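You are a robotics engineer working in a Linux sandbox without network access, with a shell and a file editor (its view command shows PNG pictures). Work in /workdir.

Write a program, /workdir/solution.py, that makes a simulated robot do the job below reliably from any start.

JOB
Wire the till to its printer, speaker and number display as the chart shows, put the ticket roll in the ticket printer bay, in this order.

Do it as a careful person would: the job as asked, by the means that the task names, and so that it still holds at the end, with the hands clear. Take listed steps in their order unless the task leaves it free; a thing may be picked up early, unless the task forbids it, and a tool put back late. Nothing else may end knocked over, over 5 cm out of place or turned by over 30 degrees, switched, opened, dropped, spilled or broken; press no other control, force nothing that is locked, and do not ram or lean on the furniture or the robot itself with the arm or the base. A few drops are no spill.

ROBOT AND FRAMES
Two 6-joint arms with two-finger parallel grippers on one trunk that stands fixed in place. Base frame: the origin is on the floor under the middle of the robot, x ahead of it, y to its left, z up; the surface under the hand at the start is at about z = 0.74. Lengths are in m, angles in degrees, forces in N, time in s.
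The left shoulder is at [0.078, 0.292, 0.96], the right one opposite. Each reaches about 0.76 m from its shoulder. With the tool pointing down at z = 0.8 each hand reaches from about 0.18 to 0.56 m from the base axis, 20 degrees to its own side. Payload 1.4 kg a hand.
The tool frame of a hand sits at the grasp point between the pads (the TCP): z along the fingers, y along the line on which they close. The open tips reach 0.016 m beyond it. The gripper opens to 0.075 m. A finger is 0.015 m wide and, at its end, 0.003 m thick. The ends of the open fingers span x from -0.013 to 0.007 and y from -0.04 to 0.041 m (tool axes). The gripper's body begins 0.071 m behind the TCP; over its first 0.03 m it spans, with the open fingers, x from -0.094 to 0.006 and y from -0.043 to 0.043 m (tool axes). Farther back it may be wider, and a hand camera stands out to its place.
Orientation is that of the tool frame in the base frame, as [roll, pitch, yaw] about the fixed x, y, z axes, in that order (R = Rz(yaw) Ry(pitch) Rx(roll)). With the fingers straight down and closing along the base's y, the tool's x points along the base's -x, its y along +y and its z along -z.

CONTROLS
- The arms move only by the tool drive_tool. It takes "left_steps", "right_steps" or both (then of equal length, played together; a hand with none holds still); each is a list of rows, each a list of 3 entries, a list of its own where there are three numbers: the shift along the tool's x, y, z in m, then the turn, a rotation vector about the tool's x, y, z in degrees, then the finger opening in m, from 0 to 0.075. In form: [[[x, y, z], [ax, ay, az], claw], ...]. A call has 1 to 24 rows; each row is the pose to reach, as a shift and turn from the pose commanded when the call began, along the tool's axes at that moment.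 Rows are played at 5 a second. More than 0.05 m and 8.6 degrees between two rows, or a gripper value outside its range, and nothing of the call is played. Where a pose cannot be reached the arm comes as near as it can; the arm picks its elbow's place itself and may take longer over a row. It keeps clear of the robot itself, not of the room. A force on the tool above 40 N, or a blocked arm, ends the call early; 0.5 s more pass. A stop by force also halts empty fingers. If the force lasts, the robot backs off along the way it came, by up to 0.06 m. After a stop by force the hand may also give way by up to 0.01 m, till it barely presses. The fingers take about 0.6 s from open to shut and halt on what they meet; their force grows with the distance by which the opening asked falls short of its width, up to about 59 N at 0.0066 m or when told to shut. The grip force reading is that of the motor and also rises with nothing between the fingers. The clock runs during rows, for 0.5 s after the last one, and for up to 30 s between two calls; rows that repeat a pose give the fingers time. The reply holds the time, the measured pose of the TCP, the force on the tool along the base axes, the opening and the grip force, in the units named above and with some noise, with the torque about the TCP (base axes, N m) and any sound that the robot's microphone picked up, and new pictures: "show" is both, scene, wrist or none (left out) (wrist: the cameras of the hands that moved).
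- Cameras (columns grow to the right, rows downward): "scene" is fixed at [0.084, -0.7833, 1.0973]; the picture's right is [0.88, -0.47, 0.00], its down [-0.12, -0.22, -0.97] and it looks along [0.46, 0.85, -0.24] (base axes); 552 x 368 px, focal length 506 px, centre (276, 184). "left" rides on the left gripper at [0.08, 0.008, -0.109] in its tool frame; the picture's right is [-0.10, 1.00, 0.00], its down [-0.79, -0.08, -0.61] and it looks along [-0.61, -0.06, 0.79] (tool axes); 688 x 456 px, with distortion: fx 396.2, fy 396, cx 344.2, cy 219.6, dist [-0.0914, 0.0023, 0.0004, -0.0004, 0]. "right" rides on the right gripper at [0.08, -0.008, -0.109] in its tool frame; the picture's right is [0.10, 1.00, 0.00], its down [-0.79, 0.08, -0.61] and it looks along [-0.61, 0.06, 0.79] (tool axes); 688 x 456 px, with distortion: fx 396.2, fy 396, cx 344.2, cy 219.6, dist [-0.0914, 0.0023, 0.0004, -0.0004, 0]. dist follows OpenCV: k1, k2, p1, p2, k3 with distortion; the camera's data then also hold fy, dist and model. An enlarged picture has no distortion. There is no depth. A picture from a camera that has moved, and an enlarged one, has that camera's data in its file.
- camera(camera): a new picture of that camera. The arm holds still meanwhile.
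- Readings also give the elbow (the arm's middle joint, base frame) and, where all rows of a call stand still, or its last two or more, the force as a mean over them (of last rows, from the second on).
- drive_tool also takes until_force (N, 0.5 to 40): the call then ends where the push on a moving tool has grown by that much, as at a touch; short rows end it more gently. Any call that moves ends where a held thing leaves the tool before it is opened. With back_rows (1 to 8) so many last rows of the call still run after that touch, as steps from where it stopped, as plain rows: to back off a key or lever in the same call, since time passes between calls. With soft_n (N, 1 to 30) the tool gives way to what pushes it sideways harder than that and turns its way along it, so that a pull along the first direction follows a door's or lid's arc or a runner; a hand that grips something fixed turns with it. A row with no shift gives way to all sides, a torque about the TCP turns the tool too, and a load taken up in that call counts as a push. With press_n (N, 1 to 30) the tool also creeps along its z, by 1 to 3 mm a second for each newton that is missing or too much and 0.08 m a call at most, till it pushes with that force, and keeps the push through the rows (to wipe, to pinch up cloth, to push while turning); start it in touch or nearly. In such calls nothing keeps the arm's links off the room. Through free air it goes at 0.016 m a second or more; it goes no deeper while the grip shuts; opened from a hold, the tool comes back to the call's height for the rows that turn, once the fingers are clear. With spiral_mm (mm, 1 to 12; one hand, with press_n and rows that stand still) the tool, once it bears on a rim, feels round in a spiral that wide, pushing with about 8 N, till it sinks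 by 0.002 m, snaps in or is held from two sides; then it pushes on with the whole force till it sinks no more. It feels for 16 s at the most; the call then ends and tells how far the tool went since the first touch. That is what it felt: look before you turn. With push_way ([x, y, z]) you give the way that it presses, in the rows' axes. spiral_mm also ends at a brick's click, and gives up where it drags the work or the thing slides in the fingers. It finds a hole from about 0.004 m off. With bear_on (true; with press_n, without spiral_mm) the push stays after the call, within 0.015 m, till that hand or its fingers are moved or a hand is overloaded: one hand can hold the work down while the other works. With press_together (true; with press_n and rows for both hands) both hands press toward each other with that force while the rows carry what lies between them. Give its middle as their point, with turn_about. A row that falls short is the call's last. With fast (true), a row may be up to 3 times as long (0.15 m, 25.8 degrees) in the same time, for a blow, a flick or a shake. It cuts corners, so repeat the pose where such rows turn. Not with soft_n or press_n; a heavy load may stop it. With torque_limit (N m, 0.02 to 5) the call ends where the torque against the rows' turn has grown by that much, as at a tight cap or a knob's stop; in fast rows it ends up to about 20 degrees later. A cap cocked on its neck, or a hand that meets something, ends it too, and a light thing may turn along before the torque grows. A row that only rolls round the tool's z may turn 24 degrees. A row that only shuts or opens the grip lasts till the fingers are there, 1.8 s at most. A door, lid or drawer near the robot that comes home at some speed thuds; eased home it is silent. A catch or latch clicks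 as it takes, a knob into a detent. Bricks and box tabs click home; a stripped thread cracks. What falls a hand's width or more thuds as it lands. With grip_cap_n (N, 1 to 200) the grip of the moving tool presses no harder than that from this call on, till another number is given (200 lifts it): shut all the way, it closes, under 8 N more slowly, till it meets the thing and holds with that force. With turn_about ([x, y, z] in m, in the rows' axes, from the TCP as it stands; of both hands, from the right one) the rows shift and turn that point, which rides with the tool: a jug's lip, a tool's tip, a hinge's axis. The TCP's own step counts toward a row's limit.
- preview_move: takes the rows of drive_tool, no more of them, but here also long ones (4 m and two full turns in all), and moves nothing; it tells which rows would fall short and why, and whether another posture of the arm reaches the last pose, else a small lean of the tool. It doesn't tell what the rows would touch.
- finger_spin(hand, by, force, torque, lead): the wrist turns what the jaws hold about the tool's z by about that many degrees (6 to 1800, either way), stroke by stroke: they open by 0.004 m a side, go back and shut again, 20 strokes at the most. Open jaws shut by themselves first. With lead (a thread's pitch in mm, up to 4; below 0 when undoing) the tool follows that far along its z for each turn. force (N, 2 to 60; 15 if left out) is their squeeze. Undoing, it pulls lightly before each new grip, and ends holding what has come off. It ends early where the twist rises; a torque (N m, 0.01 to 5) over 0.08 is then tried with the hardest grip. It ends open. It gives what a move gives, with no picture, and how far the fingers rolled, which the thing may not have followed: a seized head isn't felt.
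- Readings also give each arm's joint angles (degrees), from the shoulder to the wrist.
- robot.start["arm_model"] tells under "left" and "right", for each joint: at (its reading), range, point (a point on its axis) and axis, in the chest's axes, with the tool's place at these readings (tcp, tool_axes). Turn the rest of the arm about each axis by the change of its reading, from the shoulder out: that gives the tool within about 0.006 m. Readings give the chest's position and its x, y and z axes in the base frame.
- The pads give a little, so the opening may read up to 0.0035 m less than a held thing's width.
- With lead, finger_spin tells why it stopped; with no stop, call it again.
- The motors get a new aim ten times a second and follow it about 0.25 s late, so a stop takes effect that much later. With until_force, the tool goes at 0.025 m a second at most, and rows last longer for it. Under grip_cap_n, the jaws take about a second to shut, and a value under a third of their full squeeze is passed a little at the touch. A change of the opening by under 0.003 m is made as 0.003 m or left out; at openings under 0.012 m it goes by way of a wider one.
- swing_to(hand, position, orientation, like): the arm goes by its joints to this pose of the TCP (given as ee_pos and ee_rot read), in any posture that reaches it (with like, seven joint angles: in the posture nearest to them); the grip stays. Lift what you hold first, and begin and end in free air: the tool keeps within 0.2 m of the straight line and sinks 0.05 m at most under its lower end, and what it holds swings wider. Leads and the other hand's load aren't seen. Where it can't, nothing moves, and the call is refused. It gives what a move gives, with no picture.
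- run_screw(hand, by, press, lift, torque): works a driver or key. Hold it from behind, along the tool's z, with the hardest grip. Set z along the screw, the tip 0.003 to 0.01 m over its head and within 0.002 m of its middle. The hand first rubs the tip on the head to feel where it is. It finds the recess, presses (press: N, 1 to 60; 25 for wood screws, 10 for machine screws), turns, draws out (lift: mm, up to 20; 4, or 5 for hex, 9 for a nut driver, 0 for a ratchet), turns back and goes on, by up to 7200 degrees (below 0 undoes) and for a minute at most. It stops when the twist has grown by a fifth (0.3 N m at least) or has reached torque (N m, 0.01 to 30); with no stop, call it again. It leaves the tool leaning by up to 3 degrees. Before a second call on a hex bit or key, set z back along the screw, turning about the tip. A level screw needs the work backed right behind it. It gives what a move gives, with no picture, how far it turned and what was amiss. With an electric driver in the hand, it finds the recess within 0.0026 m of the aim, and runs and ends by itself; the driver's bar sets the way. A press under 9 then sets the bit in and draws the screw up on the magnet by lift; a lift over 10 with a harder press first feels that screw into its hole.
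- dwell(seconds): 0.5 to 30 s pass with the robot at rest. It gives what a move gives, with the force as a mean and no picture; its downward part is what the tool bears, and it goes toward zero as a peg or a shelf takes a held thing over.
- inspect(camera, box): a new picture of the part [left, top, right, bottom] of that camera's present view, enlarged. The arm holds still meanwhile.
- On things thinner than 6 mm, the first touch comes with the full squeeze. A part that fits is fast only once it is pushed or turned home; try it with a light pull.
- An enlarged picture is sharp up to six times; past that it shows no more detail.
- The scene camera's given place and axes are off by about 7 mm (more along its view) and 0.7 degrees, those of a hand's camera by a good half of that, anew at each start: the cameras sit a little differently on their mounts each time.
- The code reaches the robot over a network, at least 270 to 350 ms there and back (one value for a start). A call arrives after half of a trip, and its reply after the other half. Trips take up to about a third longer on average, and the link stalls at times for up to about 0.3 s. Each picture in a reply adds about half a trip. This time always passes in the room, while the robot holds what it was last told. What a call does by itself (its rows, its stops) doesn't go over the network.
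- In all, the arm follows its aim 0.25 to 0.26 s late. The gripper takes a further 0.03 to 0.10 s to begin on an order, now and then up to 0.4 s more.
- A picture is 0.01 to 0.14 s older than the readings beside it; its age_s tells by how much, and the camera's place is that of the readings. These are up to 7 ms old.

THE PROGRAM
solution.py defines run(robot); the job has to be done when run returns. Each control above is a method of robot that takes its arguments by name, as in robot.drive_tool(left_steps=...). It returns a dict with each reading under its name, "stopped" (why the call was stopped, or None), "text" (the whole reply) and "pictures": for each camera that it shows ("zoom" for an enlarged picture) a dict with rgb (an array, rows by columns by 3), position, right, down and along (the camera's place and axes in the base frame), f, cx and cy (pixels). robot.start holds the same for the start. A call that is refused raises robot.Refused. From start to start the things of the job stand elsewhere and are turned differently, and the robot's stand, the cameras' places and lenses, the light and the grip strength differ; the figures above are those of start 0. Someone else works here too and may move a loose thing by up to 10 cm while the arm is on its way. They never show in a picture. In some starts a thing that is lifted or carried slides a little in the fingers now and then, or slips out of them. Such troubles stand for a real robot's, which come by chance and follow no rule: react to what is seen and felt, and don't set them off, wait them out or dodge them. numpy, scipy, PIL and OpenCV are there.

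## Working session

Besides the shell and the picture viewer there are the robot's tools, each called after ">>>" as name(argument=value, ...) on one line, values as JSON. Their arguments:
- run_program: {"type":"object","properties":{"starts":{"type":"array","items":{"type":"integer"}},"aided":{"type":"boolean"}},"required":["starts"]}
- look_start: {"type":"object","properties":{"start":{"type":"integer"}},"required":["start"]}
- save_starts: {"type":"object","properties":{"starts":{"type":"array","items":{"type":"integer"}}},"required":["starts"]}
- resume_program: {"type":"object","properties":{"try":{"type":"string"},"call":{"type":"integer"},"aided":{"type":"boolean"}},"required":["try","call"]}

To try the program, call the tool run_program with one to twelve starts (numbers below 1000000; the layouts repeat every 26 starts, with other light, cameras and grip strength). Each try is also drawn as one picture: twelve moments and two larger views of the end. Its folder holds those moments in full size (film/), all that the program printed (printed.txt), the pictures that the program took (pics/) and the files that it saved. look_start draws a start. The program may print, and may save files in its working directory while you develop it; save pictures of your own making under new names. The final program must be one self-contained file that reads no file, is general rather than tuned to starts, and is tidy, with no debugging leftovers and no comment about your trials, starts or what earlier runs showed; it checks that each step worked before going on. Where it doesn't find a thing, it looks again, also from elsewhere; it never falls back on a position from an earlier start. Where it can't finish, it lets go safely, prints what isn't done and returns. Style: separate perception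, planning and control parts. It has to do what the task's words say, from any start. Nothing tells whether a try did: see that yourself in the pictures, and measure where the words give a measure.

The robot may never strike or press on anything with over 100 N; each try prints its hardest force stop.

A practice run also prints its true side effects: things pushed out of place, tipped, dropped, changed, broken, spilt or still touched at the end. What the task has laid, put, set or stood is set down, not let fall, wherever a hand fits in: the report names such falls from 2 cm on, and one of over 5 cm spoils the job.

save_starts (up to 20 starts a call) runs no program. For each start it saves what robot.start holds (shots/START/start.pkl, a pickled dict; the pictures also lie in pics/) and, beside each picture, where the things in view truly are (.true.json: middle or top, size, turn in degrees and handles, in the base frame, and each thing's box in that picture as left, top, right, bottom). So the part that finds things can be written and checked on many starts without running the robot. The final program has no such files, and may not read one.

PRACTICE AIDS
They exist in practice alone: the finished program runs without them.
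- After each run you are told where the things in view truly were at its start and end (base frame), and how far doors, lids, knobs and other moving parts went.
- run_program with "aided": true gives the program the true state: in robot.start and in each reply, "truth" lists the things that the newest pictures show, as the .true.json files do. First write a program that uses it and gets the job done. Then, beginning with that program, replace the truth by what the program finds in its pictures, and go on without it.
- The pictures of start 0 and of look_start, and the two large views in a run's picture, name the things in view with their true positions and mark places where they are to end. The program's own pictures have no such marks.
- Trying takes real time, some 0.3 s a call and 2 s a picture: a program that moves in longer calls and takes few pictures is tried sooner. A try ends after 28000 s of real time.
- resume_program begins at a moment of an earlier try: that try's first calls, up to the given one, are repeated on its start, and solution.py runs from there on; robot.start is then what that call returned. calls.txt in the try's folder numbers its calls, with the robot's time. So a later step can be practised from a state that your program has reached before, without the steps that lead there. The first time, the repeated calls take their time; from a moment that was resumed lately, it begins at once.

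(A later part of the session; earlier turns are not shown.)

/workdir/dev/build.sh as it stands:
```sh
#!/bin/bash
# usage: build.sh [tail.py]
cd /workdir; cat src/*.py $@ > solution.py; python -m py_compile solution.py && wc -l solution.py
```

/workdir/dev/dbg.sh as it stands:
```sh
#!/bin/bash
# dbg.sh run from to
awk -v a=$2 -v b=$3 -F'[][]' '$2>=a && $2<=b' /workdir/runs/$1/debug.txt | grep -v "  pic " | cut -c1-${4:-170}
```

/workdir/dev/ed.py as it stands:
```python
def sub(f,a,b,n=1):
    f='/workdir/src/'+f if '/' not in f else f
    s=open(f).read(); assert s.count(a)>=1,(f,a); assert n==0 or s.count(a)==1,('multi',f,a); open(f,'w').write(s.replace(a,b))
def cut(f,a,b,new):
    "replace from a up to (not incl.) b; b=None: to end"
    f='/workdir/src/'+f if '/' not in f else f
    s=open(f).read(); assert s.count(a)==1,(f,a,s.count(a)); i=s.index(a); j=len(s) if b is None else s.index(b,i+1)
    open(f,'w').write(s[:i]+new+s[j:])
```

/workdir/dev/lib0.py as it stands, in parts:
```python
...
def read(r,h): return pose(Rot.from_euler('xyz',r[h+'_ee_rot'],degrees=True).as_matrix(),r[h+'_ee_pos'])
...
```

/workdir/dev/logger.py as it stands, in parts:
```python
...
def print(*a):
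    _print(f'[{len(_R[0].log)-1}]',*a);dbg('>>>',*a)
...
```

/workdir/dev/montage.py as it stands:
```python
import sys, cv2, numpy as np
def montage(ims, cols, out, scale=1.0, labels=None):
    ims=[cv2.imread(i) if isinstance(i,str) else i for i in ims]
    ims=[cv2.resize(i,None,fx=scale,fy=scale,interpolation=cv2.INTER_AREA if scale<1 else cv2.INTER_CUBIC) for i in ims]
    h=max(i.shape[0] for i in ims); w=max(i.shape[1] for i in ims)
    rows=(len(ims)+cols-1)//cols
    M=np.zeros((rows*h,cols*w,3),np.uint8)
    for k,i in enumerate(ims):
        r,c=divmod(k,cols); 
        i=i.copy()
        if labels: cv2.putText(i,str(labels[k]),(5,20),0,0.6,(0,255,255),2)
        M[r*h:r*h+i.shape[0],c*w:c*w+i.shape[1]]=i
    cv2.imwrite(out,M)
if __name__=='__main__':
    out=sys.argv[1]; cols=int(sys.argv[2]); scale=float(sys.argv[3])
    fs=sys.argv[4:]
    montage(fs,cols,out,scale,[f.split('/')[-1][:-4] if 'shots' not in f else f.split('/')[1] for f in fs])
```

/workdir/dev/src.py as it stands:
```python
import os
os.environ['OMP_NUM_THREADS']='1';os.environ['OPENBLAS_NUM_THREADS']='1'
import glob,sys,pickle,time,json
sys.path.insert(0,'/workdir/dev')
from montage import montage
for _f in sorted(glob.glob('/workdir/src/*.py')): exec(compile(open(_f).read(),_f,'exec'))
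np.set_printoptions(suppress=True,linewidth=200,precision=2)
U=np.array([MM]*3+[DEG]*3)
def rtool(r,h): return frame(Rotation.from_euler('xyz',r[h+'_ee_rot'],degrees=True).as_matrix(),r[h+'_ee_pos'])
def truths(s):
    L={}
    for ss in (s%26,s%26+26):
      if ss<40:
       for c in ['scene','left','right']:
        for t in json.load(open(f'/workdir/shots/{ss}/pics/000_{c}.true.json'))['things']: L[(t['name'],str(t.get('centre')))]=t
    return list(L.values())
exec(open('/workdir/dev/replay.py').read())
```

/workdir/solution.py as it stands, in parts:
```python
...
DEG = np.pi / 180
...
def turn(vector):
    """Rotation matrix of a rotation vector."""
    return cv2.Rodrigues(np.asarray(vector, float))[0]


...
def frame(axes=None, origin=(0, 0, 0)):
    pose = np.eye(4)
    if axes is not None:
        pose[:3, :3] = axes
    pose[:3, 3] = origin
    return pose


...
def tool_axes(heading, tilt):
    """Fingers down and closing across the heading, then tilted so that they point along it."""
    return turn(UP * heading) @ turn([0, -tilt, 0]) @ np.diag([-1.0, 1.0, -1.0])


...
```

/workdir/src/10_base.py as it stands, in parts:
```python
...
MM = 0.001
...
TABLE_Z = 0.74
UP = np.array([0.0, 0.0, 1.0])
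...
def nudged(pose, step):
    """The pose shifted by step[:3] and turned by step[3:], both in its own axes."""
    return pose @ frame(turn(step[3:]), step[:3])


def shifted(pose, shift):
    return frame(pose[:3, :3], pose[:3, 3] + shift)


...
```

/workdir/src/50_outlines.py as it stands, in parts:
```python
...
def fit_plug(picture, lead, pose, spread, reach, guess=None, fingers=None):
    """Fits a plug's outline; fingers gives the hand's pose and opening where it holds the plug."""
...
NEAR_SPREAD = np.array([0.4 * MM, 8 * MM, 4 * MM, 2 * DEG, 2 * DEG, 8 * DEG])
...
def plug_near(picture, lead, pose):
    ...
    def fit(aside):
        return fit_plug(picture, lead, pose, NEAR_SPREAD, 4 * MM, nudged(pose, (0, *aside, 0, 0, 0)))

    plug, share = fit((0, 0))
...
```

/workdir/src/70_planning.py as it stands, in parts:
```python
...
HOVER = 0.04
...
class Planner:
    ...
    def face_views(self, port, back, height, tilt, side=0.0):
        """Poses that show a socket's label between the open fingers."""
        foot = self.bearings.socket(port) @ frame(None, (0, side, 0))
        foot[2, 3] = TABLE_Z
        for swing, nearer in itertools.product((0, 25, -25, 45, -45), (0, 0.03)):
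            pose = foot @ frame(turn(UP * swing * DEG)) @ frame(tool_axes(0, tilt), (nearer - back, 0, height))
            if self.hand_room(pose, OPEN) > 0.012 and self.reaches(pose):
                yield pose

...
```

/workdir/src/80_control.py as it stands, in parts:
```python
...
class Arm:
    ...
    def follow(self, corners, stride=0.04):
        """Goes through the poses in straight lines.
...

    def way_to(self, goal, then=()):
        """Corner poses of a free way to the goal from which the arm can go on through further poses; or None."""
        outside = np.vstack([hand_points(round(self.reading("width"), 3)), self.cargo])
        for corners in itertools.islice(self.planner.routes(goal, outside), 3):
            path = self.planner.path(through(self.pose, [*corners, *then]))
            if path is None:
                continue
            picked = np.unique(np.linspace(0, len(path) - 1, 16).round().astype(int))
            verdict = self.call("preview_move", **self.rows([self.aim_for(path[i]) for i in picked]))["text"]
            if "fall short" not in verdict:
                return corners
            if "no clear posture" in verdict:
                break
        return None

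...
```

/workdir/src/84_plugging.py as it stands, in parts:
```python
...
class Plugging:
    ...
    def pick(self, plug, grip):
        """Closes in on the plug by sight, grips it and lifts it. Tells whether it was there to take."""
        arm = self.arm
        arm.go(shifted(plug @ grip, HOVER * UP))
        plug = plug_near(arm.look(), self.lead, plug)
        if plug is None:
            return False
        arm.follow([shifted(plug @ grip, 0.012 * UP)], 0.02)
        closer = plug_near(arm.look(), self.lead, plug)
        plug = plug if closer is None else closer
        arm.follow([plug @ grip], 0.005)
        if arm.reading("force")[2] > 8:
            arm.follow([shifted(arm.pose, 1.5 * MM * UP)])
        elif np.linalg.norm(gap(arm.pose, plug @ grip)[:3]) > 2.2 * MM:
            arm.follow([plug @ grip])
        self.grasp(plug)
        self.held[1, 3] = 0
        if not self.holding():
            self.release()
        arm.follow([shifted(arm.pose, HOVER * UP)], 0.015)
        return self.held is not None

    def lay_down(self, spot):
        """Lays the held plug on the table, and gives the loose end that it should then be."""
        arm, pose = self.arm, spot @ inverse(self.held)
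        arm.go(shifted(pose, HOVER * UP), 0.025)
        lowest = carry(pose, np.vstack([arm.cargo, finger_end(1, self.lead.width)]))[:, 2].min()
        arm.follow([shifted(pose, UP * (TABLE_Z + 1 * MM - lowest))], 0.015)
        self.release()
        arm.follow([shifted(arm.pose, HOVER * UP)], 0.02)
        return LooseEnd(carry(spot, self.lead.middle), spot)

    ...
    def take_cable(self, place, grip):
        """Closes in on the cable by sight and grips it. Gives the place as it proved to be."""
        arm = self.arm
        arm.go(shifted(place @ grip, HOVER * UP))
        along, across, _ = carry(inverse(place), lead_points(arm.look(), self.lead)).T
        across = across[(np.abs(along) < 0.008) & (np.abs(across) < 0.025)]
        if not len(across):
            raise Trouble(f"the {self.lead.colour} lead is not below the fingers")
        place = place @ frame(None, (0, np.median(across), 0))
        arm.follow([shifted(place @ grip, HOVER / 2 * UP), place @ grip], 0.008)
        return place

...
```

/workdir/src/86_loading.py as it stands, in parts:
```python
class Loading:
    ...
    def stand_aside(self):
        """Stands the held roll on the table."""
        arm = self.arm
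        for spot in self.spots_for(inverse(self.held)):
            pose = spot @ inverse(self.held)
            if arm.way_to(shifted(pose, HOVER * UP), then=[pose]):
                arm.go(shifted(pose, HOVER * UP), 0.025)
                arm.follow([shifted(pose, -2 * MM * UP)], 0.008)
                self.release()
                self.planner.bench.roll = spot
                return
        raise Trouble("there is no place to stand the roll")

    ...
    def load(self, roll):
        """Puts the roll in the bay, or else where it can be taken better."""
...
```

View /workdir/dev/m0.png

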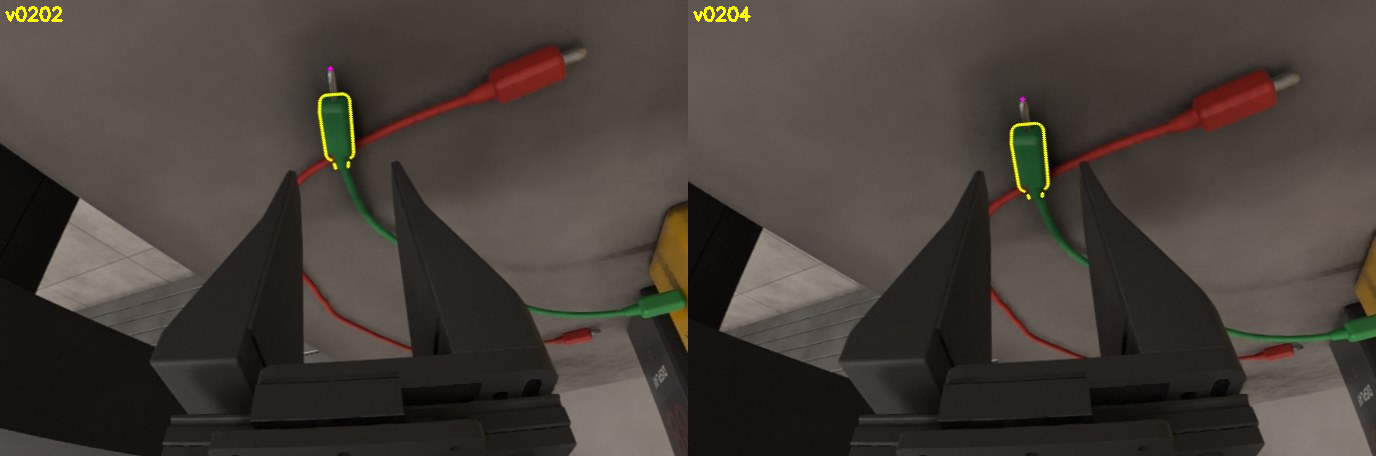

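```bash
cd /workdir; cat > /tmp/e.py <<'EOF'
exec(open('/workdir/dev/ed.py').read())
sub('50_outlines.py','''        return fit_plug(picture, lead, pose, NEAR_SPREAD, 4 * MM, nudged(pose, (0, *aside, 0, 0, 0)))
''','''        plug, share = fit_plug(picture, lead, pose, NEAR_SPREAD, 4 * MM, nudged(pose, (0, *aside, 0, 0, 0)))
        return plug, share if plug[2, 3] > TABLE_Z + 1 * MM else 0.0
''')
sub('80_control.py','''    def way_to(self, goal, then=()):''','''    def ease_down(self, pose):
        """Goes down to a pose at the table, so slowly at the last that a touch stays gentle."""
        self.follow([shifted(pose, height * MM * UP) for height in (8, 6, 4, 2, 0)], 0.012)

    def way_to(self, goal, then=()):''')
sub('84_plugging.py','arm.follow([plug @ grip], 0.005)','arm.ease_down(plug @ grip)')
sub('84_plugging.py','arm.follow([shifted(pose, UP * (TABLE_Z + 1 * MM - lowest))], 0.015)','arm.ease_down(shifted(pose, UP * (TABLE_Z + 1 * MM - lowest)))')
sub('84_plugging.py','''        arm.follow([shifted(place @ grip, HOVER / 2 * UP), place @ grip], 0.008)
''','''        arm.follow([shifted(place @ grip, HOVER / 2 * UP)], 0.008)
        arm.ease_down(place @ grip)
''')
sub('86_loading.py','arm.follow([shifted(pose, -2 * MM * UP)], 0.008)','arm.ease_down(shifted(pose, -2 * MM * UP))')
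EOF
python /tmp/e.py; ls dev/x*.py; grep -l preview dev/x*.py; cat runs/018_start22/printed.txt | head -120
```

```text
dev/x1.py
dev/x10.py
dev/x2.py
dev/x3.py
dev/x4.py
dev/x5.py
dev/x6.py
dev/x7.py
dev/x9.py
dev/xres.py
dev/x1.py
dev/x5.py
```

View /workdir/runs/030_start48/film.png

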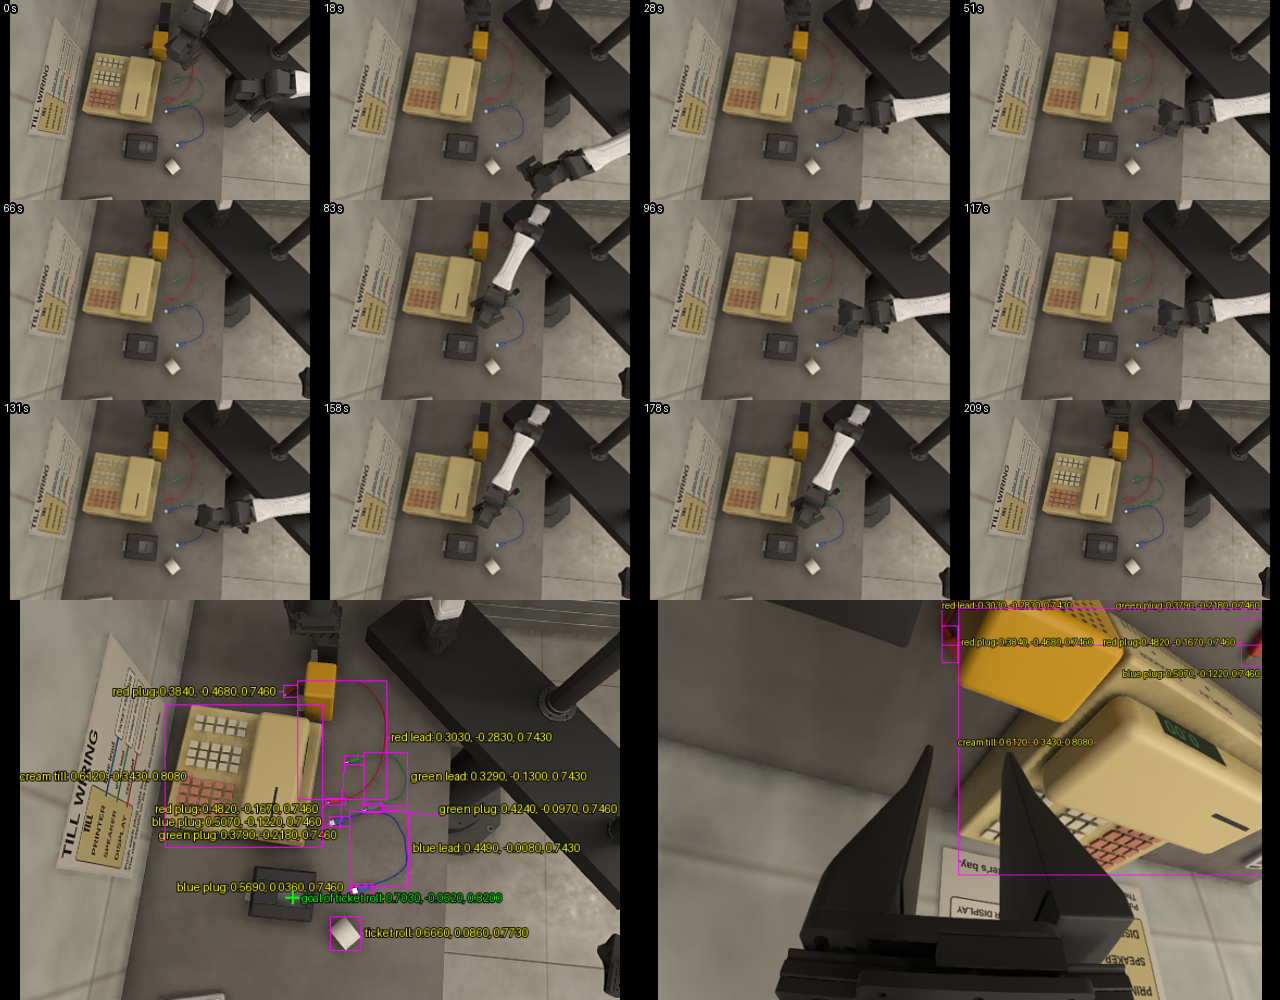

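```bash
cd /workdir; cat dev/x5.py; echo ------; ls runs/018_start22; head -c 5000 runs/018_start22/debug.txt; python - <<'EOF'
exec(open('dev/src.py').read())
L=load('030_start48')
print(L[0]['arm_model']['right'])
EOF
```

```text
C=[["left", 0, 50, -75, [[-0.9777375625362574, 0.1830127018922193, 0.10264311838485732, 0.21109124557735182], [-0.06869860719217011, 0.18301270189221933, -0.9807073224545464, -0.42988441048116], [-0.19826689127414615, -0.9659258262890683, -0.16636567534280192, 0.787669672890466], [0.0, 0.0, 0.0, 1.0]]], ["left", 0, 50, -60, [[-0.9236239791560408, 0.3535533905932738, 0.14804980624087807, 0.21036260366630083], [-0.014585023811953486, 0.35355339059327384, -0.9353006345985256, -0.430613052392211], [-0.3830222215594891, -0.8660254037844386, -0.32139380484326974, 0.7901574119852898], [0.0, 0.0, 0.0, 1.0]]], ["left", 0, 60, -75, [[-0.9450597415393834, 0.1830127018922193, 0.2708660847496849, 0.20914498379423913], [-0.23795296035283592, 0.18301270189221933, -0.9538787866419043, -0.43037609007206784], [-0.22414386804201336, -0.9659258262890683, -0.1294095225512604, 0.7872077593296407], [0.0, 0.0, 0.0, 1.0]]], ["left", 0, 60, -60, [[-0.8838834764831844, 0.3535533905932738, 0.3061862178478973, 0.20854241335093315], [-0.17677669529663687, 0.35355339059327384, -0.9185586535436918, -0.4309786605153738], [-0.4330127018922194, -0.8660254037844386, -0.2500000000000001, 0.7892650635094611], [0.0, 0.0, 0.0, 1.0]]], ["left", 0, 60, -45, [[-0.786566092485493, 0.5, 0.3623724356957946, 0.20758386220102237], [-0.07945931129894551, 0.5000000000000001, -0.8623724356957945, -0.4319372116652846], [-0.6123724356957946, -0.7071067811865475, -0.35355339059327384, 0.7910317106594625], [0.0, 0.0, 0.0, 1.0]]], ["left", 0, 70, -75, [[-0.8836667585191392, 0.1830127018922193, 0.4308589221942455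, 0.20728351113153262], [-0.3999772332231887, 0.18301270189221933, -0.8980671265831037, -0.43146433292016456], [-0.24321034680169393, -0.9659258262890683, -0.08852132690137689, 0.7866488805930409], [0.0, 0.0, 0.0, 1.0]]], ["left", 0, 70, -60, [[-0.8172866216440066, 0.3535533905932738, 0.4550193161633101, 0.20683347715519834], [-0.333597096348056, 0.35355339059327384, -0.8739067326140392, -0.43191436689649887], [-0.46984631039295427, -0.8660254037844386, -0.17101007166283444, 0.7881853926985701], [0.0, 0.0, 0.0, 1.0]]], ["left", 1, 40, -75, [[0.9807073224545463, -0.1830127018922192, -0.06869860719217002, 0.21208245297899223], [-0.10264311838485732, -0.18301270189221933, -0.9777375625362573, -0.42990159046462395], [0.16636567534280178, 0.9659258262890683, -0.19826689127414615, 0.787854220590368], [0.0, 0.0, 0.0, 1.0]]], ["left", 1, 40, -60, [[0.9353006345985255, -0.3535533905932737, -0.014585023811953401, 0.2113034419050311], [-0.14804980624087807, -0.35355339059327384, -0.9236239791560408, -0.43068060153858506], [0.32139380484326957, 0.8660254037844386, -0.3830222215594891, 0.790513930764325], [0.0, 0.0, 0.0, 1.0]]], ["right", 0, 30, 75, [[-0.270866084749685, 0.1830127018922193, 0.9450597415393834, 0.19784844213011366], [0.9538787866419042, 0.18301270189221933, 0.2379529603528361, -0.44788428881865383], [-0.12940952255126034, 0.9659258262890683, -0.2241438680420134, 0.7882498371300389], [0.0, 0.0, 0.0, 1.0]]], ["right", 0, 40, 60, [[-0.14804980624087816, 0.3535533905932738, 0.9236239791560407, 0.1979451748616415], [0.9353006345985256, 0.35355339059327384, 0.014585023811953542, -0.44512221902281407], [-0.3213938048432697, 0.8660254037844386, -0.3830222215594891, 0.7908353245691682], [0.0, 0.0, 0.0, 1.0]]], ["right", 0, 40, 75, [[-0.10264311838485739, 0.1830127018922193, 0.9777375625362573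, 0.19712075709982435], [0.9807073224545464, 0.18301270189221933, 0.06869860719217016, -0.4459466367846312], [-0.1663656753428019, 0.9659258262890683, -0.19826689127414615, 0.7880205862657108], [0.0, 0.0, 0.0, 1.0]]], ["right", 0, 50, -75, [[-0.9777375625362574, 0.1830127018922193, 0.10264311838485732, 0.21109124557735182], [-0.06869860719217011, 0.18301270189221933, -0.9807073224545464, -0.42988441048116], [-0.19826689127414615, -0.9659258262890683, -0.16636567534280192, 0.787669672890466], [0.0, 0.0, 0.0, 1.0]]], ["right", 0, 50, -60, [[-0.9236239791560408, 0.3535533905932738, 0.14804980624087807, 0.21036260366630083], [-0.014585023811953486, 0.35355339059327384, -0.9353006345985256, -0.430613052392211], [-0.3830222215594891, -0.8660254037844386, -0.32139380484326974, 0.7901574119852898], [0.0, 0.0, 0.0, 1.0]]], ["right", 0, 50, -45, [[-0.8375416992315327, 0.5, 0.22028141557643224, 0.20920350177295344], [0.07149725611255464, 0.5000000000000001, -0.8630690252629716, -0.4317721542855584], [-0.5416752204197018, -0.7071067811865475, -0.45451947767204376, 0.7922936819763423], [0.0, 0.0, 0.0, 1.0]]], ["right", 0, 50, 45, [[-0.07149725611255484, 0.5, 0.8630690252629715, 0.1988886778023739], [0.8375416992315327, 0.5000000000000001, -0.22028141557643216, -0.44208697825613785], [-0.5416752204197018, 0.7071067811865475, -0.45451947767204376, 0.7922936819763423], [0.0, 0.0, 0.0, 1.0]]], ["right", 0, 50, 60, [[0.01458502381195329, 0.3535533905932738, 0.9353006345985256, 0.19772957590902654], [0.9236239791560408, 0.35355339059327384, -0.14804980624087802, -0.44324608014948524], [-0.3830222215594891, 0.8660254037844386, -0.32139380484326974, 0.7901574119852898], [0.0, 0.0, 0.0, 1.0]]], ["right", 0, 50, 75, [[0.06869860719216991, 0.1830127018922193, 0.9807073224545464, 0.19700093399797552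], [0.9777375625362574, 0.18301270189221933, -0.10264311838485725, -0.4439747220605363], [-0.19826689127414615, 0.9659258262890683, -0.16636567534280192, 0.787669672890466], [0.0, 0.0, 0.0, 1.0]]], ["right", 0, 60, -75, [[-0.9450597415393834, 0.1830127018922193, 0.2708660847496849, 0.20914498379423913], [-0.23795296035283592, 0.18301270189221933, -0.9538787866419043, -0.43037609007206784], [-0.22414386804201336, -0.9659258262890683, -0.1294095225512604, 0.7872077593296407], [0.0, 0.0, 0.0, 1.0]]], ["right", 0, 60, -60, [[-0.8838834764831844, 0.3535533905932738, 0.3061862178478973, 0.20854241335093315], [-0.17677669529663687, 0.35355339059327384, -0.9185586535436918, -0.4309786605153738], [-0.4330127018922194, -0.8660254037844386, -0.2500000000000001, 0.7892650635094611], [0.0, 0.0, 0.0, 1.0]]], ["right", 0, 60, 60, [[0.17677669529663673, 0.3535533905932738, 0.9185586535436919, 0.19809518403218937], [0.8838834764831844, 0.35355339059327384, -0.3061862178478971, -0.4414258898341176], [-0.4330127018922194, 0.8660254037844386, -0.2500000000000001, 0.7892650635094611], [0.0, 0.0, 0.0, 1.0]]], ["right", 0, 60, 75, [[0.23795296035283575, 0.1830127018922193, 0.9538787866419043, 0.1974926135888834], [0.9450597415393834, 0.18301270189221933, -0.2708660847496847, -0.4420284602774236], [-0.22414386804201336, 0.9659258262890683, -0.1294095225512604, 0.7872077593296407], [0.0, 0.0, 0.0, 1.0]]], ["right", 1, -10, 75, [[0.8149681513269692, -0.1830127018922192, 0.5498484002603007, 0.20425400433145785], [-0.5777603293130686, -0.18301270189221938, 0.7954240081982465, -0.45465698192566767], [-0.04494345552754766, -0.9659258262890683, -0.25488700224417876, 0.788319396942155], [0.0, 0.0, 0.0, 1.0]]], ["right", 1, 0, 75, [[0.7071067811865476, -0.18301270189221922, 0.6830127018922193, 0.20266268235604926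], [-0.7071067811865475, -0.1830127018922194, 0.6830127018922194, -0.45221166876540386], [1.1829179713786698e-16, -0.9659258262890683, -0.25881904510252074, 0.7881575923502507], [0.0, 0.0, 0.0, 1.0]]], ["right", 1, 10, 75, [[0.5777603293130688, -0.18301270189221924, 0.7954240081982464, 0.20044339851545767], [-0.8149681513269691, -0.18301270189221944, 0.5498484002603009, -0.4506091682876536], [0.044943455527547894, -0.9659258262890683, -0.25488700224417876, 0.7882744534866275], [0.0, 0.0, 0.0, 1.0]]], ["right", 1, 20, 75, [[0.4308589221942457, -0.18301270189221924, 0.8836667585191392, 0.1987310198252302], [-0.8980671265831038, -0.18301270189221944, 0.39997723322318884, -0.4488307364594665], [0.08852132690137697, -0.9659258262890683, -0.24321034680169396, 0.7882619384850431], [0.0, 0.0, 0.0, 1.0]]], ["right", 1, 30, 75, [[0.270866084749685, -0.18301270189221927, 0.9450597415393834, 0.19757757604536397], [-0.9538787866419042, -0.18301270189221946, 0.2379529603528361, -0.44693041003201195], [0.12940952255126048, -0.9659258262890683, -0.2241438680420134, 0.7881204276074877], [0.0, 0.0, 0.0, 1.0]]], ["right", 1, 40, -75, [[0.9807073224545463, -0.1830127018922192, -0.06869860719217002, 0.21208245297899223], [-0.10264311838485732, -0.18301270189221933, -0.9777375625362573, -0.42990159046462395], [0.16636567534280178, 0.9659258262890683, -0.19826689127414615, 0.787854220590368], [0.0, 0.0, 0.0, 1.0]]], ["right", 1, 40, 75, [[0.10264311838485739, -0.1830127018922193, 0.9777375625362573, 0.1970181139814395], [-0.9807073224545464, -0.18301270189221944, 0.06869860719217016, -0.44496592946217667], [0.16636567534280203, -0.9659258262890683, -0.19826689127414615, 0.787854220590368], [0.0, 0.0, 0.0, 1.0]]]]
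def run(robot):
    S=robot.start;out=open('debug.txt','w')
    for hand,flip,t,f,home in C:
        aim=frame(Rotation.from_euler('xyz',S[hand+'_ee_rot'],degrees=True).as_matrix(),S[hand+'_ee_pos'])
        s=gap(aim,np.array(home))
        text=robot.preview_move(**{hand+'_steps':[[s[:3].tolist(),np.degrees(s[3:]).tolist(),0.012]]})['text']
        print(hand,flip,t,f,text[text.find('(row')+7:][:200].replace('\n',' '),file=out)
    aim=frame(Rotation.from_euler('xyz',S['right_ee_rot'],degrees=True).as_matrix(),S['right_ee_pos'])
    for z in (0.77,0.82,0.87,0.93):
      print('z',z,file=out)
      for y in (-0.2,-0.35,-0.45,-0.55,-0.65):
        row=''
        for x in (0.1,0.14,0.18,0.22,0.26,0.3):
            s=gap(aim,frame(tool_axes(np.arctan2(y+.3,x-.06),0),(x,y,z)))
            text=robot.preview_move(right_steps=[[s[:3].tolist(),np.degrees(s[3:]).tolist(),0.012]])['text']
            row+='%-6s'%('ok' if 'fall short' not in text else ('body' if "body" in text else 'lim')+('*' if 'no clear' not in text else ''))
        print(y,row,file=out)
------
calls.txt
debug.txt
film
film.png
pics
printed.txt
solution.py
left 0 50 -75  the arm would meet the robot's body; short by 0.208 m and 19.0 degrees; no clear posture reaches the last pose from here)
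left 0 50 -60  the arm would meet the robot's body; short by 0.201 m and 17.0 degrees; no clear posture reaches the last pose from here)
left 0 60 -75  the arm would meet the robot's body; short by 0.225 m and 21.0 degrees; no clear posture reaches the last pose from here)
left 0 60 -60  the arm would meet the robot's body; short by 0.227 m and 20.0 degrees; no clear posture reaches the last pose from here)
left 0 60 -45  the arm would meet the robot's body; short by 0.229 m and 19.0 degrees; no clear posture reaches the last pose from here)
left 0 70 -75  the arm would meet the robot's body; short by 0.243 m and 24.0 degrees; no clear posture reaches the last pose from here)
left 0 70 -60  the arm would meet the robot's body; short by 0.253 m and 23.0 degrees; no clear posture reaches the last pose from here)
left 1 40 -75  joint 6 at its end (1 is at the shoulder); short by 0.371 m and 73.0 degrees; no clear posture reaches the last pose from here)
left 1 40 -60  joint 6 at its end (1 is at the shoulder); short by 0.392 m and 73.0 degrees; no clear posture reaches the last pose from here)
right 0 30 75  the arm would meet the robot's body; short by 0.176 m and 57.0 degrees; no clear posture reaches the last pose from here; it does with the tool turned by [5.0, -8.0, 12.0] degrees about the base axes
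right 0 40 60  the arm would meet the robot's body; short by 0.179 m and 55.0 degrees; no clear posture reaches the last pose from here)
right 0 40 75  the arm would meet the robot's body; short by 0.185 m and 63.0 degrees; no clear posture reaches the last pose from here; it does with the tool turned by [3.0, -8.0, 12.0] degrees about the base axes
right 0 50 -75  the arm would meet the robot's body; short by 0.059 m and 16.0 degrees; no clear posture reaches the last pose from here; it does with the tool turned by [5.0, 5.0, -29.0] degrees about the base axes
right 0 50 -60  the arm would meet the robot's body; short by 0.057 m and 14.0 degrees; no clear posture reaches the last pose from here)
right 0 50 -45  the arm would meet the robot's body; short by 0.128 m and 29.0 degrees; no clear posture reaches the last pose from here; it does with the tool turned by [-25.0, 2.0, -16.0] degrees about the base ax
right 0 50 45  the arm would meet the robot's body; short by 0.181 m and 54.0 degrees; no clear posture reaches the last pose from here)
right 0 50 60  the arm would meet the robot's body; short by 0.188 m and 61.0 degrees; no clear posture reaches the last pose from here)
right 0 50 75  the arm would meet the robot's body; short by 0.194 m and 69.0 degrees; no clear posture reaches the last pose from here)
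right 0 60 -75  the arm would meet the robot's body; short by 0.125 m and 35.0 degrees; no clear posture reaches the last pose from here; it does with the tool turned by [-8.0, -1.0, -13.0] degrees about the base ax
right 0 60 -60  the arm would meet the robot's body; short by 0.137 m and 35.0 degrees; no clear posture reaches the last pose from here; it does with the tool turned by [-11.0, 4.0, -28.0] degrees about the base ax
right 0 60 60  the arm would meet the robot's body; short by 0.194 m and 68.0 degrees; no clear posture reaches the last pose from here)
right 0 60 75  the arm would meet the robot's body; short by 0.198 m and 76.0 degrees; no clear posture reaches the last pose from here)
right 1 -10 75  joint 6 at its end (1 is at the shoulder); short by 0.127 m and 62.0 degrees; no clear posture reaches the last pose from here; it does with the tool turned by [-7.0, 8.0, 11.0] degrees about the bas
right 1 0 75  the arm would meet the robot's body; short by 0.127 m and 59.0 degrees; no clear posture reaches the last pose from here; it does with the tool turned by [3.0, 3.0, 14.0] degrees about the base axes)
right 1 10 75  the arm would meet the robot's body; short by 0.136 m and 61.0 degrees; no clear posture reaches the last pose from here; it does with the tool turned by [5.0, 5.0, 29.0] degrees about the base axes)
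right 1 20 75  the arm would meet the robot's body; short by 0.137 m and 59.0 degrees; no clear posture reaches the last pose from here)
right 1 30 75  the arm would meet the robot's body; short by 0.136 m and 56.0 degrees; no clear posture reaches the last pose from here)
right 1 40 -75  joint 4 at its end (1 is at the shoulder); short by 0.224 m and 130.0 degrees; no clear posture reaches the last pose from here)
right 1 40 75  the arm would meet the robot's body; short by 0.132 m and 52.0 degrees; no clear posture reaches the last pose from here)
z 0.77
-0.2 body  body  body  ok    ok    ok    
-0.35 body  body  body  ok    ok    ok    
-0.45 body  body  ok    ok    ok    ok    
-0.55 ok    ok    ok    ok    ok    ok    
-0.65 ok    ok    ok    ok    ok    ok    
z 0.82
-0.2 body  body  body  ok    ok    ok    
-0.35 body  body  body  body* {'at': [14.14, 10.79, 0.0, 87.07, 82.07, 89.8, 14.0], 'range': [[-148.0, 173.0], [-88.0, 118.0], [0.0, 0.0], [2.0, 175.0], [-88.0, 88.0], [2.0, 178.0], [-118.0, 118.0]], 'point': [[0.06, -0.3, -0.0409], [0.0794, -0.2951, 0.0], [0.0794, -0.2951, 0.0], [0.1273, -0.283, 0.2593], [0.3706, -0.2217, 0.2853], [0.409, -0.212, 0.2113], [0.3707, -0.2216, 0.176]], 'axis': [[0.0, 0.0, 1.0], [-0.2444, 0.9697, 0.0], [0.0, 0.0, 0.0], [-0.2444, 0.9697, 0.0], [-0.2444, 0.9697, 0.0], [-0.9697, -0.2444, -0.0013], [0.0004, 0.0038, -1.0]], 'slides': [False, False, False, False, False, False, False], 'tcp': [0.3268, -0.2212, 0.045], 'tool_axes': [[-1.0, -0.0025, -0.0004], [-0.0025, 1.0, 0.0037], [0.0004, 0.0038, -1.0]]}
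```

```bash
cd /workdir; cat > /tmp/e.py <<'EOF'
exec(open('/workdir/dev/ed.py').read())
sub('70_planning.py','''        for swing, nearer in itertools.product((0, 25, -25, 45, -45), (0, 0.03)):
            pose = foot @ frame(turn(UP * swing * DEG)) @ frame(tool_axes(0, tilt), (nearer - back, 0, height))
''','''        for more, swing, nearer in itertools.product((0, 18 * DEG), (0, 25, -25, 45, -45), (0, 0.03)):
            pose = foot @ frame(turn(UP * swing * DEG)) @ frame(tool_axes(0, tilt + more), (nearer - back, 0, height))
''')
EOF
python /tmp/e.py; dev/build.sh; cat > dev/lint.py <<'EOF'
import ast,re,collections
s=open('/workdir/solution.py').read();t=ast.parse(s)
for i,l in enumerate(s.split('\n'),1):
    if len(l)>120: print('long',i,len(l),l[:80])
    if l!=l.rstrip(): print('trail',i)
loads=collections.Counter()
for n in ast.walk(t):
    if isinstance(n,ast.Name) and isinstance(n.ctx,ast.Load): loads[n.id]+=1
    if isinstance(n,ast.Attribute) and isinstance(n.ctx,ast.Load): loads[n.attr]+=1
for n in ast.walk(t):
    if isinstance(n,(ast.FunctionDef,ast.ClassDef)) and not loads[n.name] and not n.name.startswith('__'): print('unused def',n.name)
    if isinstance(n,(ast.Import,ast.ImportFrom)):
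        for a in n.names:
            if not loads[a.asname or a.name]: print('unused import',a.name)
    if isinstance(n,ast.Attribute) and isinstance(n.ctx,ast.Store) and not loads[n.attr]: print('unused attr',n.attr)
for n in t.body:
    if isinstance(n,ast.Assign):
        for m in ast.walk(n.targets[0]):
            if isinstance(m,ast.Name) and not loads[m.id]: print('unused const',m.id)
for f in ast.walk(t):
    if isinstance(f,ast.FunctionDef):
        ld={n.id for n in ast.walk(f) if isinstance(n,ast.Name) and isinstance(n.ctx,ast.Load)}
        for n in ast.walk(f):
            if isinstance(n,ast.Name) and isinstance(n.ctx,ast.Store) and n.id not in ld and n.id!='_': print('unused local',f.name,n.id)
        for a in f.args.args:
            if a.arg not in ld and a.arg!='self': print('unused arg',f.name,a.arg)
        if f.end_lineno-f.lineno>32: print('longish',f.name,f.end_lineno-f.lineno)
import builtins
defined={n.id for n in ast.walk(t) if isinstance(n,ast.Name) and isinstance(n.ctx,ast.Store)}|{n.name for n in ast.walk(t) if isinstance(n,(ast.FunctionDef,ast.ClassDef))}|{a.arg for n in ast.walk(t) if isinstance(n,ast.arguments) for a in n.args+n.kwonlyargs+[x for x in (n.vararg,n.kwarg) if x]}|{a.asname or a.name for n in ast.walk(t) if isinstance(n,(ast.Import,ast.ImportFrom)) for a in n.names}|set(dir(builtins))|{n.name for n in ast.walk(t) if isinstance(n,ast.ExceptHandler)}
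print('undefined',{n.id for n in ast.walk(t) if isinstance(n,ast.Name)}-defined)
EOF
python dev/lint.py; grep -n "marks" solution.py | cut -c1-150; dev/dbg.sh 030_start70 295 345 200
```

```text
2250 solution.py
long 327 121 ROLL_RIMS = np.array([(x, side * ROLL_WIDTH / 2, z) for x, z in disc_outline(0, 
long 729 123         tips = [match_fingertip(picture, self.tool(), side, OPEN, 3 if side in s
longish match_area 33
longish find_row 33
undefined set()
208:    marks: list = field(default_factory=list)
210:    landmarks: list = field(default_factory=list)
218:            self.marks.append((*(corners.min(0) - margin), *(corners.max(0) + margin)))
223:            self.letters.append(self.marks.pop())
231:        self.sockets[name] = self.marks[-1]
233:        self.landmarks.append((u - width / 2 - 3, SOCKET_V - 8, u + width / 2 + 3, LABEL_V + 7))
256:    bay = Face(100, 30, landmarks=[(-19.0, -7.0, 19.0, 7.0)])
378:# Perception: pictures, and the printed marks on the devices
489:    if area in FACES[device].landmarks and is_golden(picture, corners) != (device == "speaker"):
716:            found = [match_area(picture, device, pose, area, 60, 0.6) for area in FACES[device].landmarks]
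733:        """Takes in a picture of the hand's camera and sets its pose. Gives the marks that it confirmed."""
741:                rough += self.sightings(picture, state, device, FACES[device].landmarks, 16, 0.66, 0.6)
752:                    seen += letters + self.sightings(picture, state, device, FACES[device].marks, reach, 0.8, 1.1)
780:        picture.marks.append((device, *match[:2]))
787:        for areas, reach in ((FACES["bay"].landmarks, 14), (FACES["bay"].letters, 2.5)):
797:        picture.marks += seen
1643:        """Whether the hand gets to such a view of a port and sees the marks of its device there."""
1645:            and sum(mark[0] == port.device for mark in self.look().marks) >= 5
1676:        picture.marks = self.bearings.observe(picture, self.reading("width"))
[296]   roll_on_table ('(530,464,771.8,h114)', 'lean 0', array([-54. , 264.9, -77.2])) [99. 99. 23. 25.] [([0.533, 0.474, 0.773], 26.0, 2)]
[297] ROLL PICK (530,464,771.8,h114) lean 0 side tilt 20
[300]   roll near (528,465,771.4,h115) [ 2.   1.4 -0.4  0.6  0.   0.1] [100. 100.] [([0.533, 0.474, 0.773], 26.0, 2)]
[302]   roll near (529,462,771.1,h114) [-2.6  0.3 -0.3  0.5 -0.  -0.2] [100.  99.] [([0.533, 0.474, 0.773], 26.0, 2)]
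[304]   roll near (530,462,770.9,h114) [-0.3 -0.4 -0.2  0.5  0.  -0. ] [100. 100.] [([0.533, 0.474, 0.773], 26.0, 2)]
[308]    ! [] stopped in row 6 (left hand): the held thing left the tool; the commanded pose is now the measured one
[309] >>> Trying again, as the left arm did not get there: stopped in row 6 (left hand): the held thing left the tool; the commanded pose is now the measured one.
[314]   roll_on_table None [66. 66.  6. 16.] [([0.558, 0.41, 0.769], 47.0, 31)]
[314]   roll_on_printer None [] [([0.558, 0.41, 0.769], 47.0, 31)]
[317]   roll_on_table ('(555,399,767.6,h135)', 'lean 0', array([-28.4, 201. , -81.4])) [100. 100.  28.] [([0.558, 0.41, 0.769], 47.0, 31)]
[318] ROLL PICK (555,399,767.6,h135) lean 0 side tilt 20
[321]   roll near (554,400,767.3,h135) [ 1.3  0.5 -0.3  0.4  0.  -0. ] [100. 100.] [([0.558, 0.41, 0.769], 47.0, 31)]
[323]   roll near (554,398,767.1,h135) [-1.8  1.  -0.2  0.3 -0.  -0.1] [99. 99.] [([0.558, 0.41, 0.769], 47.0, 31)]
[325]   roll near (554,398,767.2,h135) [ 0.2 -0.5  0.1  0.3  0.   0.1] [100. 100.] [([0.558, 0.41, 0.769], 47.0, 31)]
[330]   bay True [-0.4  1.2 -1.5  0.1  0.1  0.1]
[330]   held roll [-2. -0. -2.] 2 1.00 (582,287,888.1,h178) [([0.586, 0.299, 0.887], 90.0, 27)]
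[333]   bay True [-0.   1.1 -1.3  0.1  0.2 -0. ]
[333]   held roll [0.4 0.  0.2] 2 1.00 (579,197,886.5,h179) [([0.585, 0.208, 0.886], 90.0, 26)]
[333]   roll at [-0.8 -1.6 37.5] held [-0.   0.  20.2] w 0.0436 f [-4.4, 1.4, -1.1] tilt 25
[335]   bay True [-0.2 -0.4 -0.9  0.   0.1 -0.2]
[335]   held roll [-0.   0.   0.3] 2 1.00 (579,199,884.6,h179) [([0.586, 0.211, 0.884], 90.0, 26)]
[335]   roll at [-0.3  0.3 35.6] held [-0.   0.  20.5] w 0.0436 f [-3.7, 1.4, -1.6] tilt 25
[336]   roll at [-1.2  0.3 13. ] held [-0.   0.  20.5] w 0.0436 f [0.3, -0.1, 0.0] tilt 25
[337]   roll at [ 0.4  0.9 -1. ] held [-0.   0.  20.5] w 0.0436 f [1.4, -0.5, 1.8] tilt 25
[342]   roll_on_table None [] [([0.585, 0.21, 0.849], 90.0, 22)]
[342]   roll_on_printer ('(576,198,851.6,h-1)', 'lean 0', array([-3.5, -0.3,  2.6])) [100. 100.  49.  49.  47.  47. 100.  61. 100.  61.  30.  27.] [([0.585, 0.21, 0.849], 90.0, 22)]
[345]   SEATED blue 0.92 [0.8 0.  0.1] 
```

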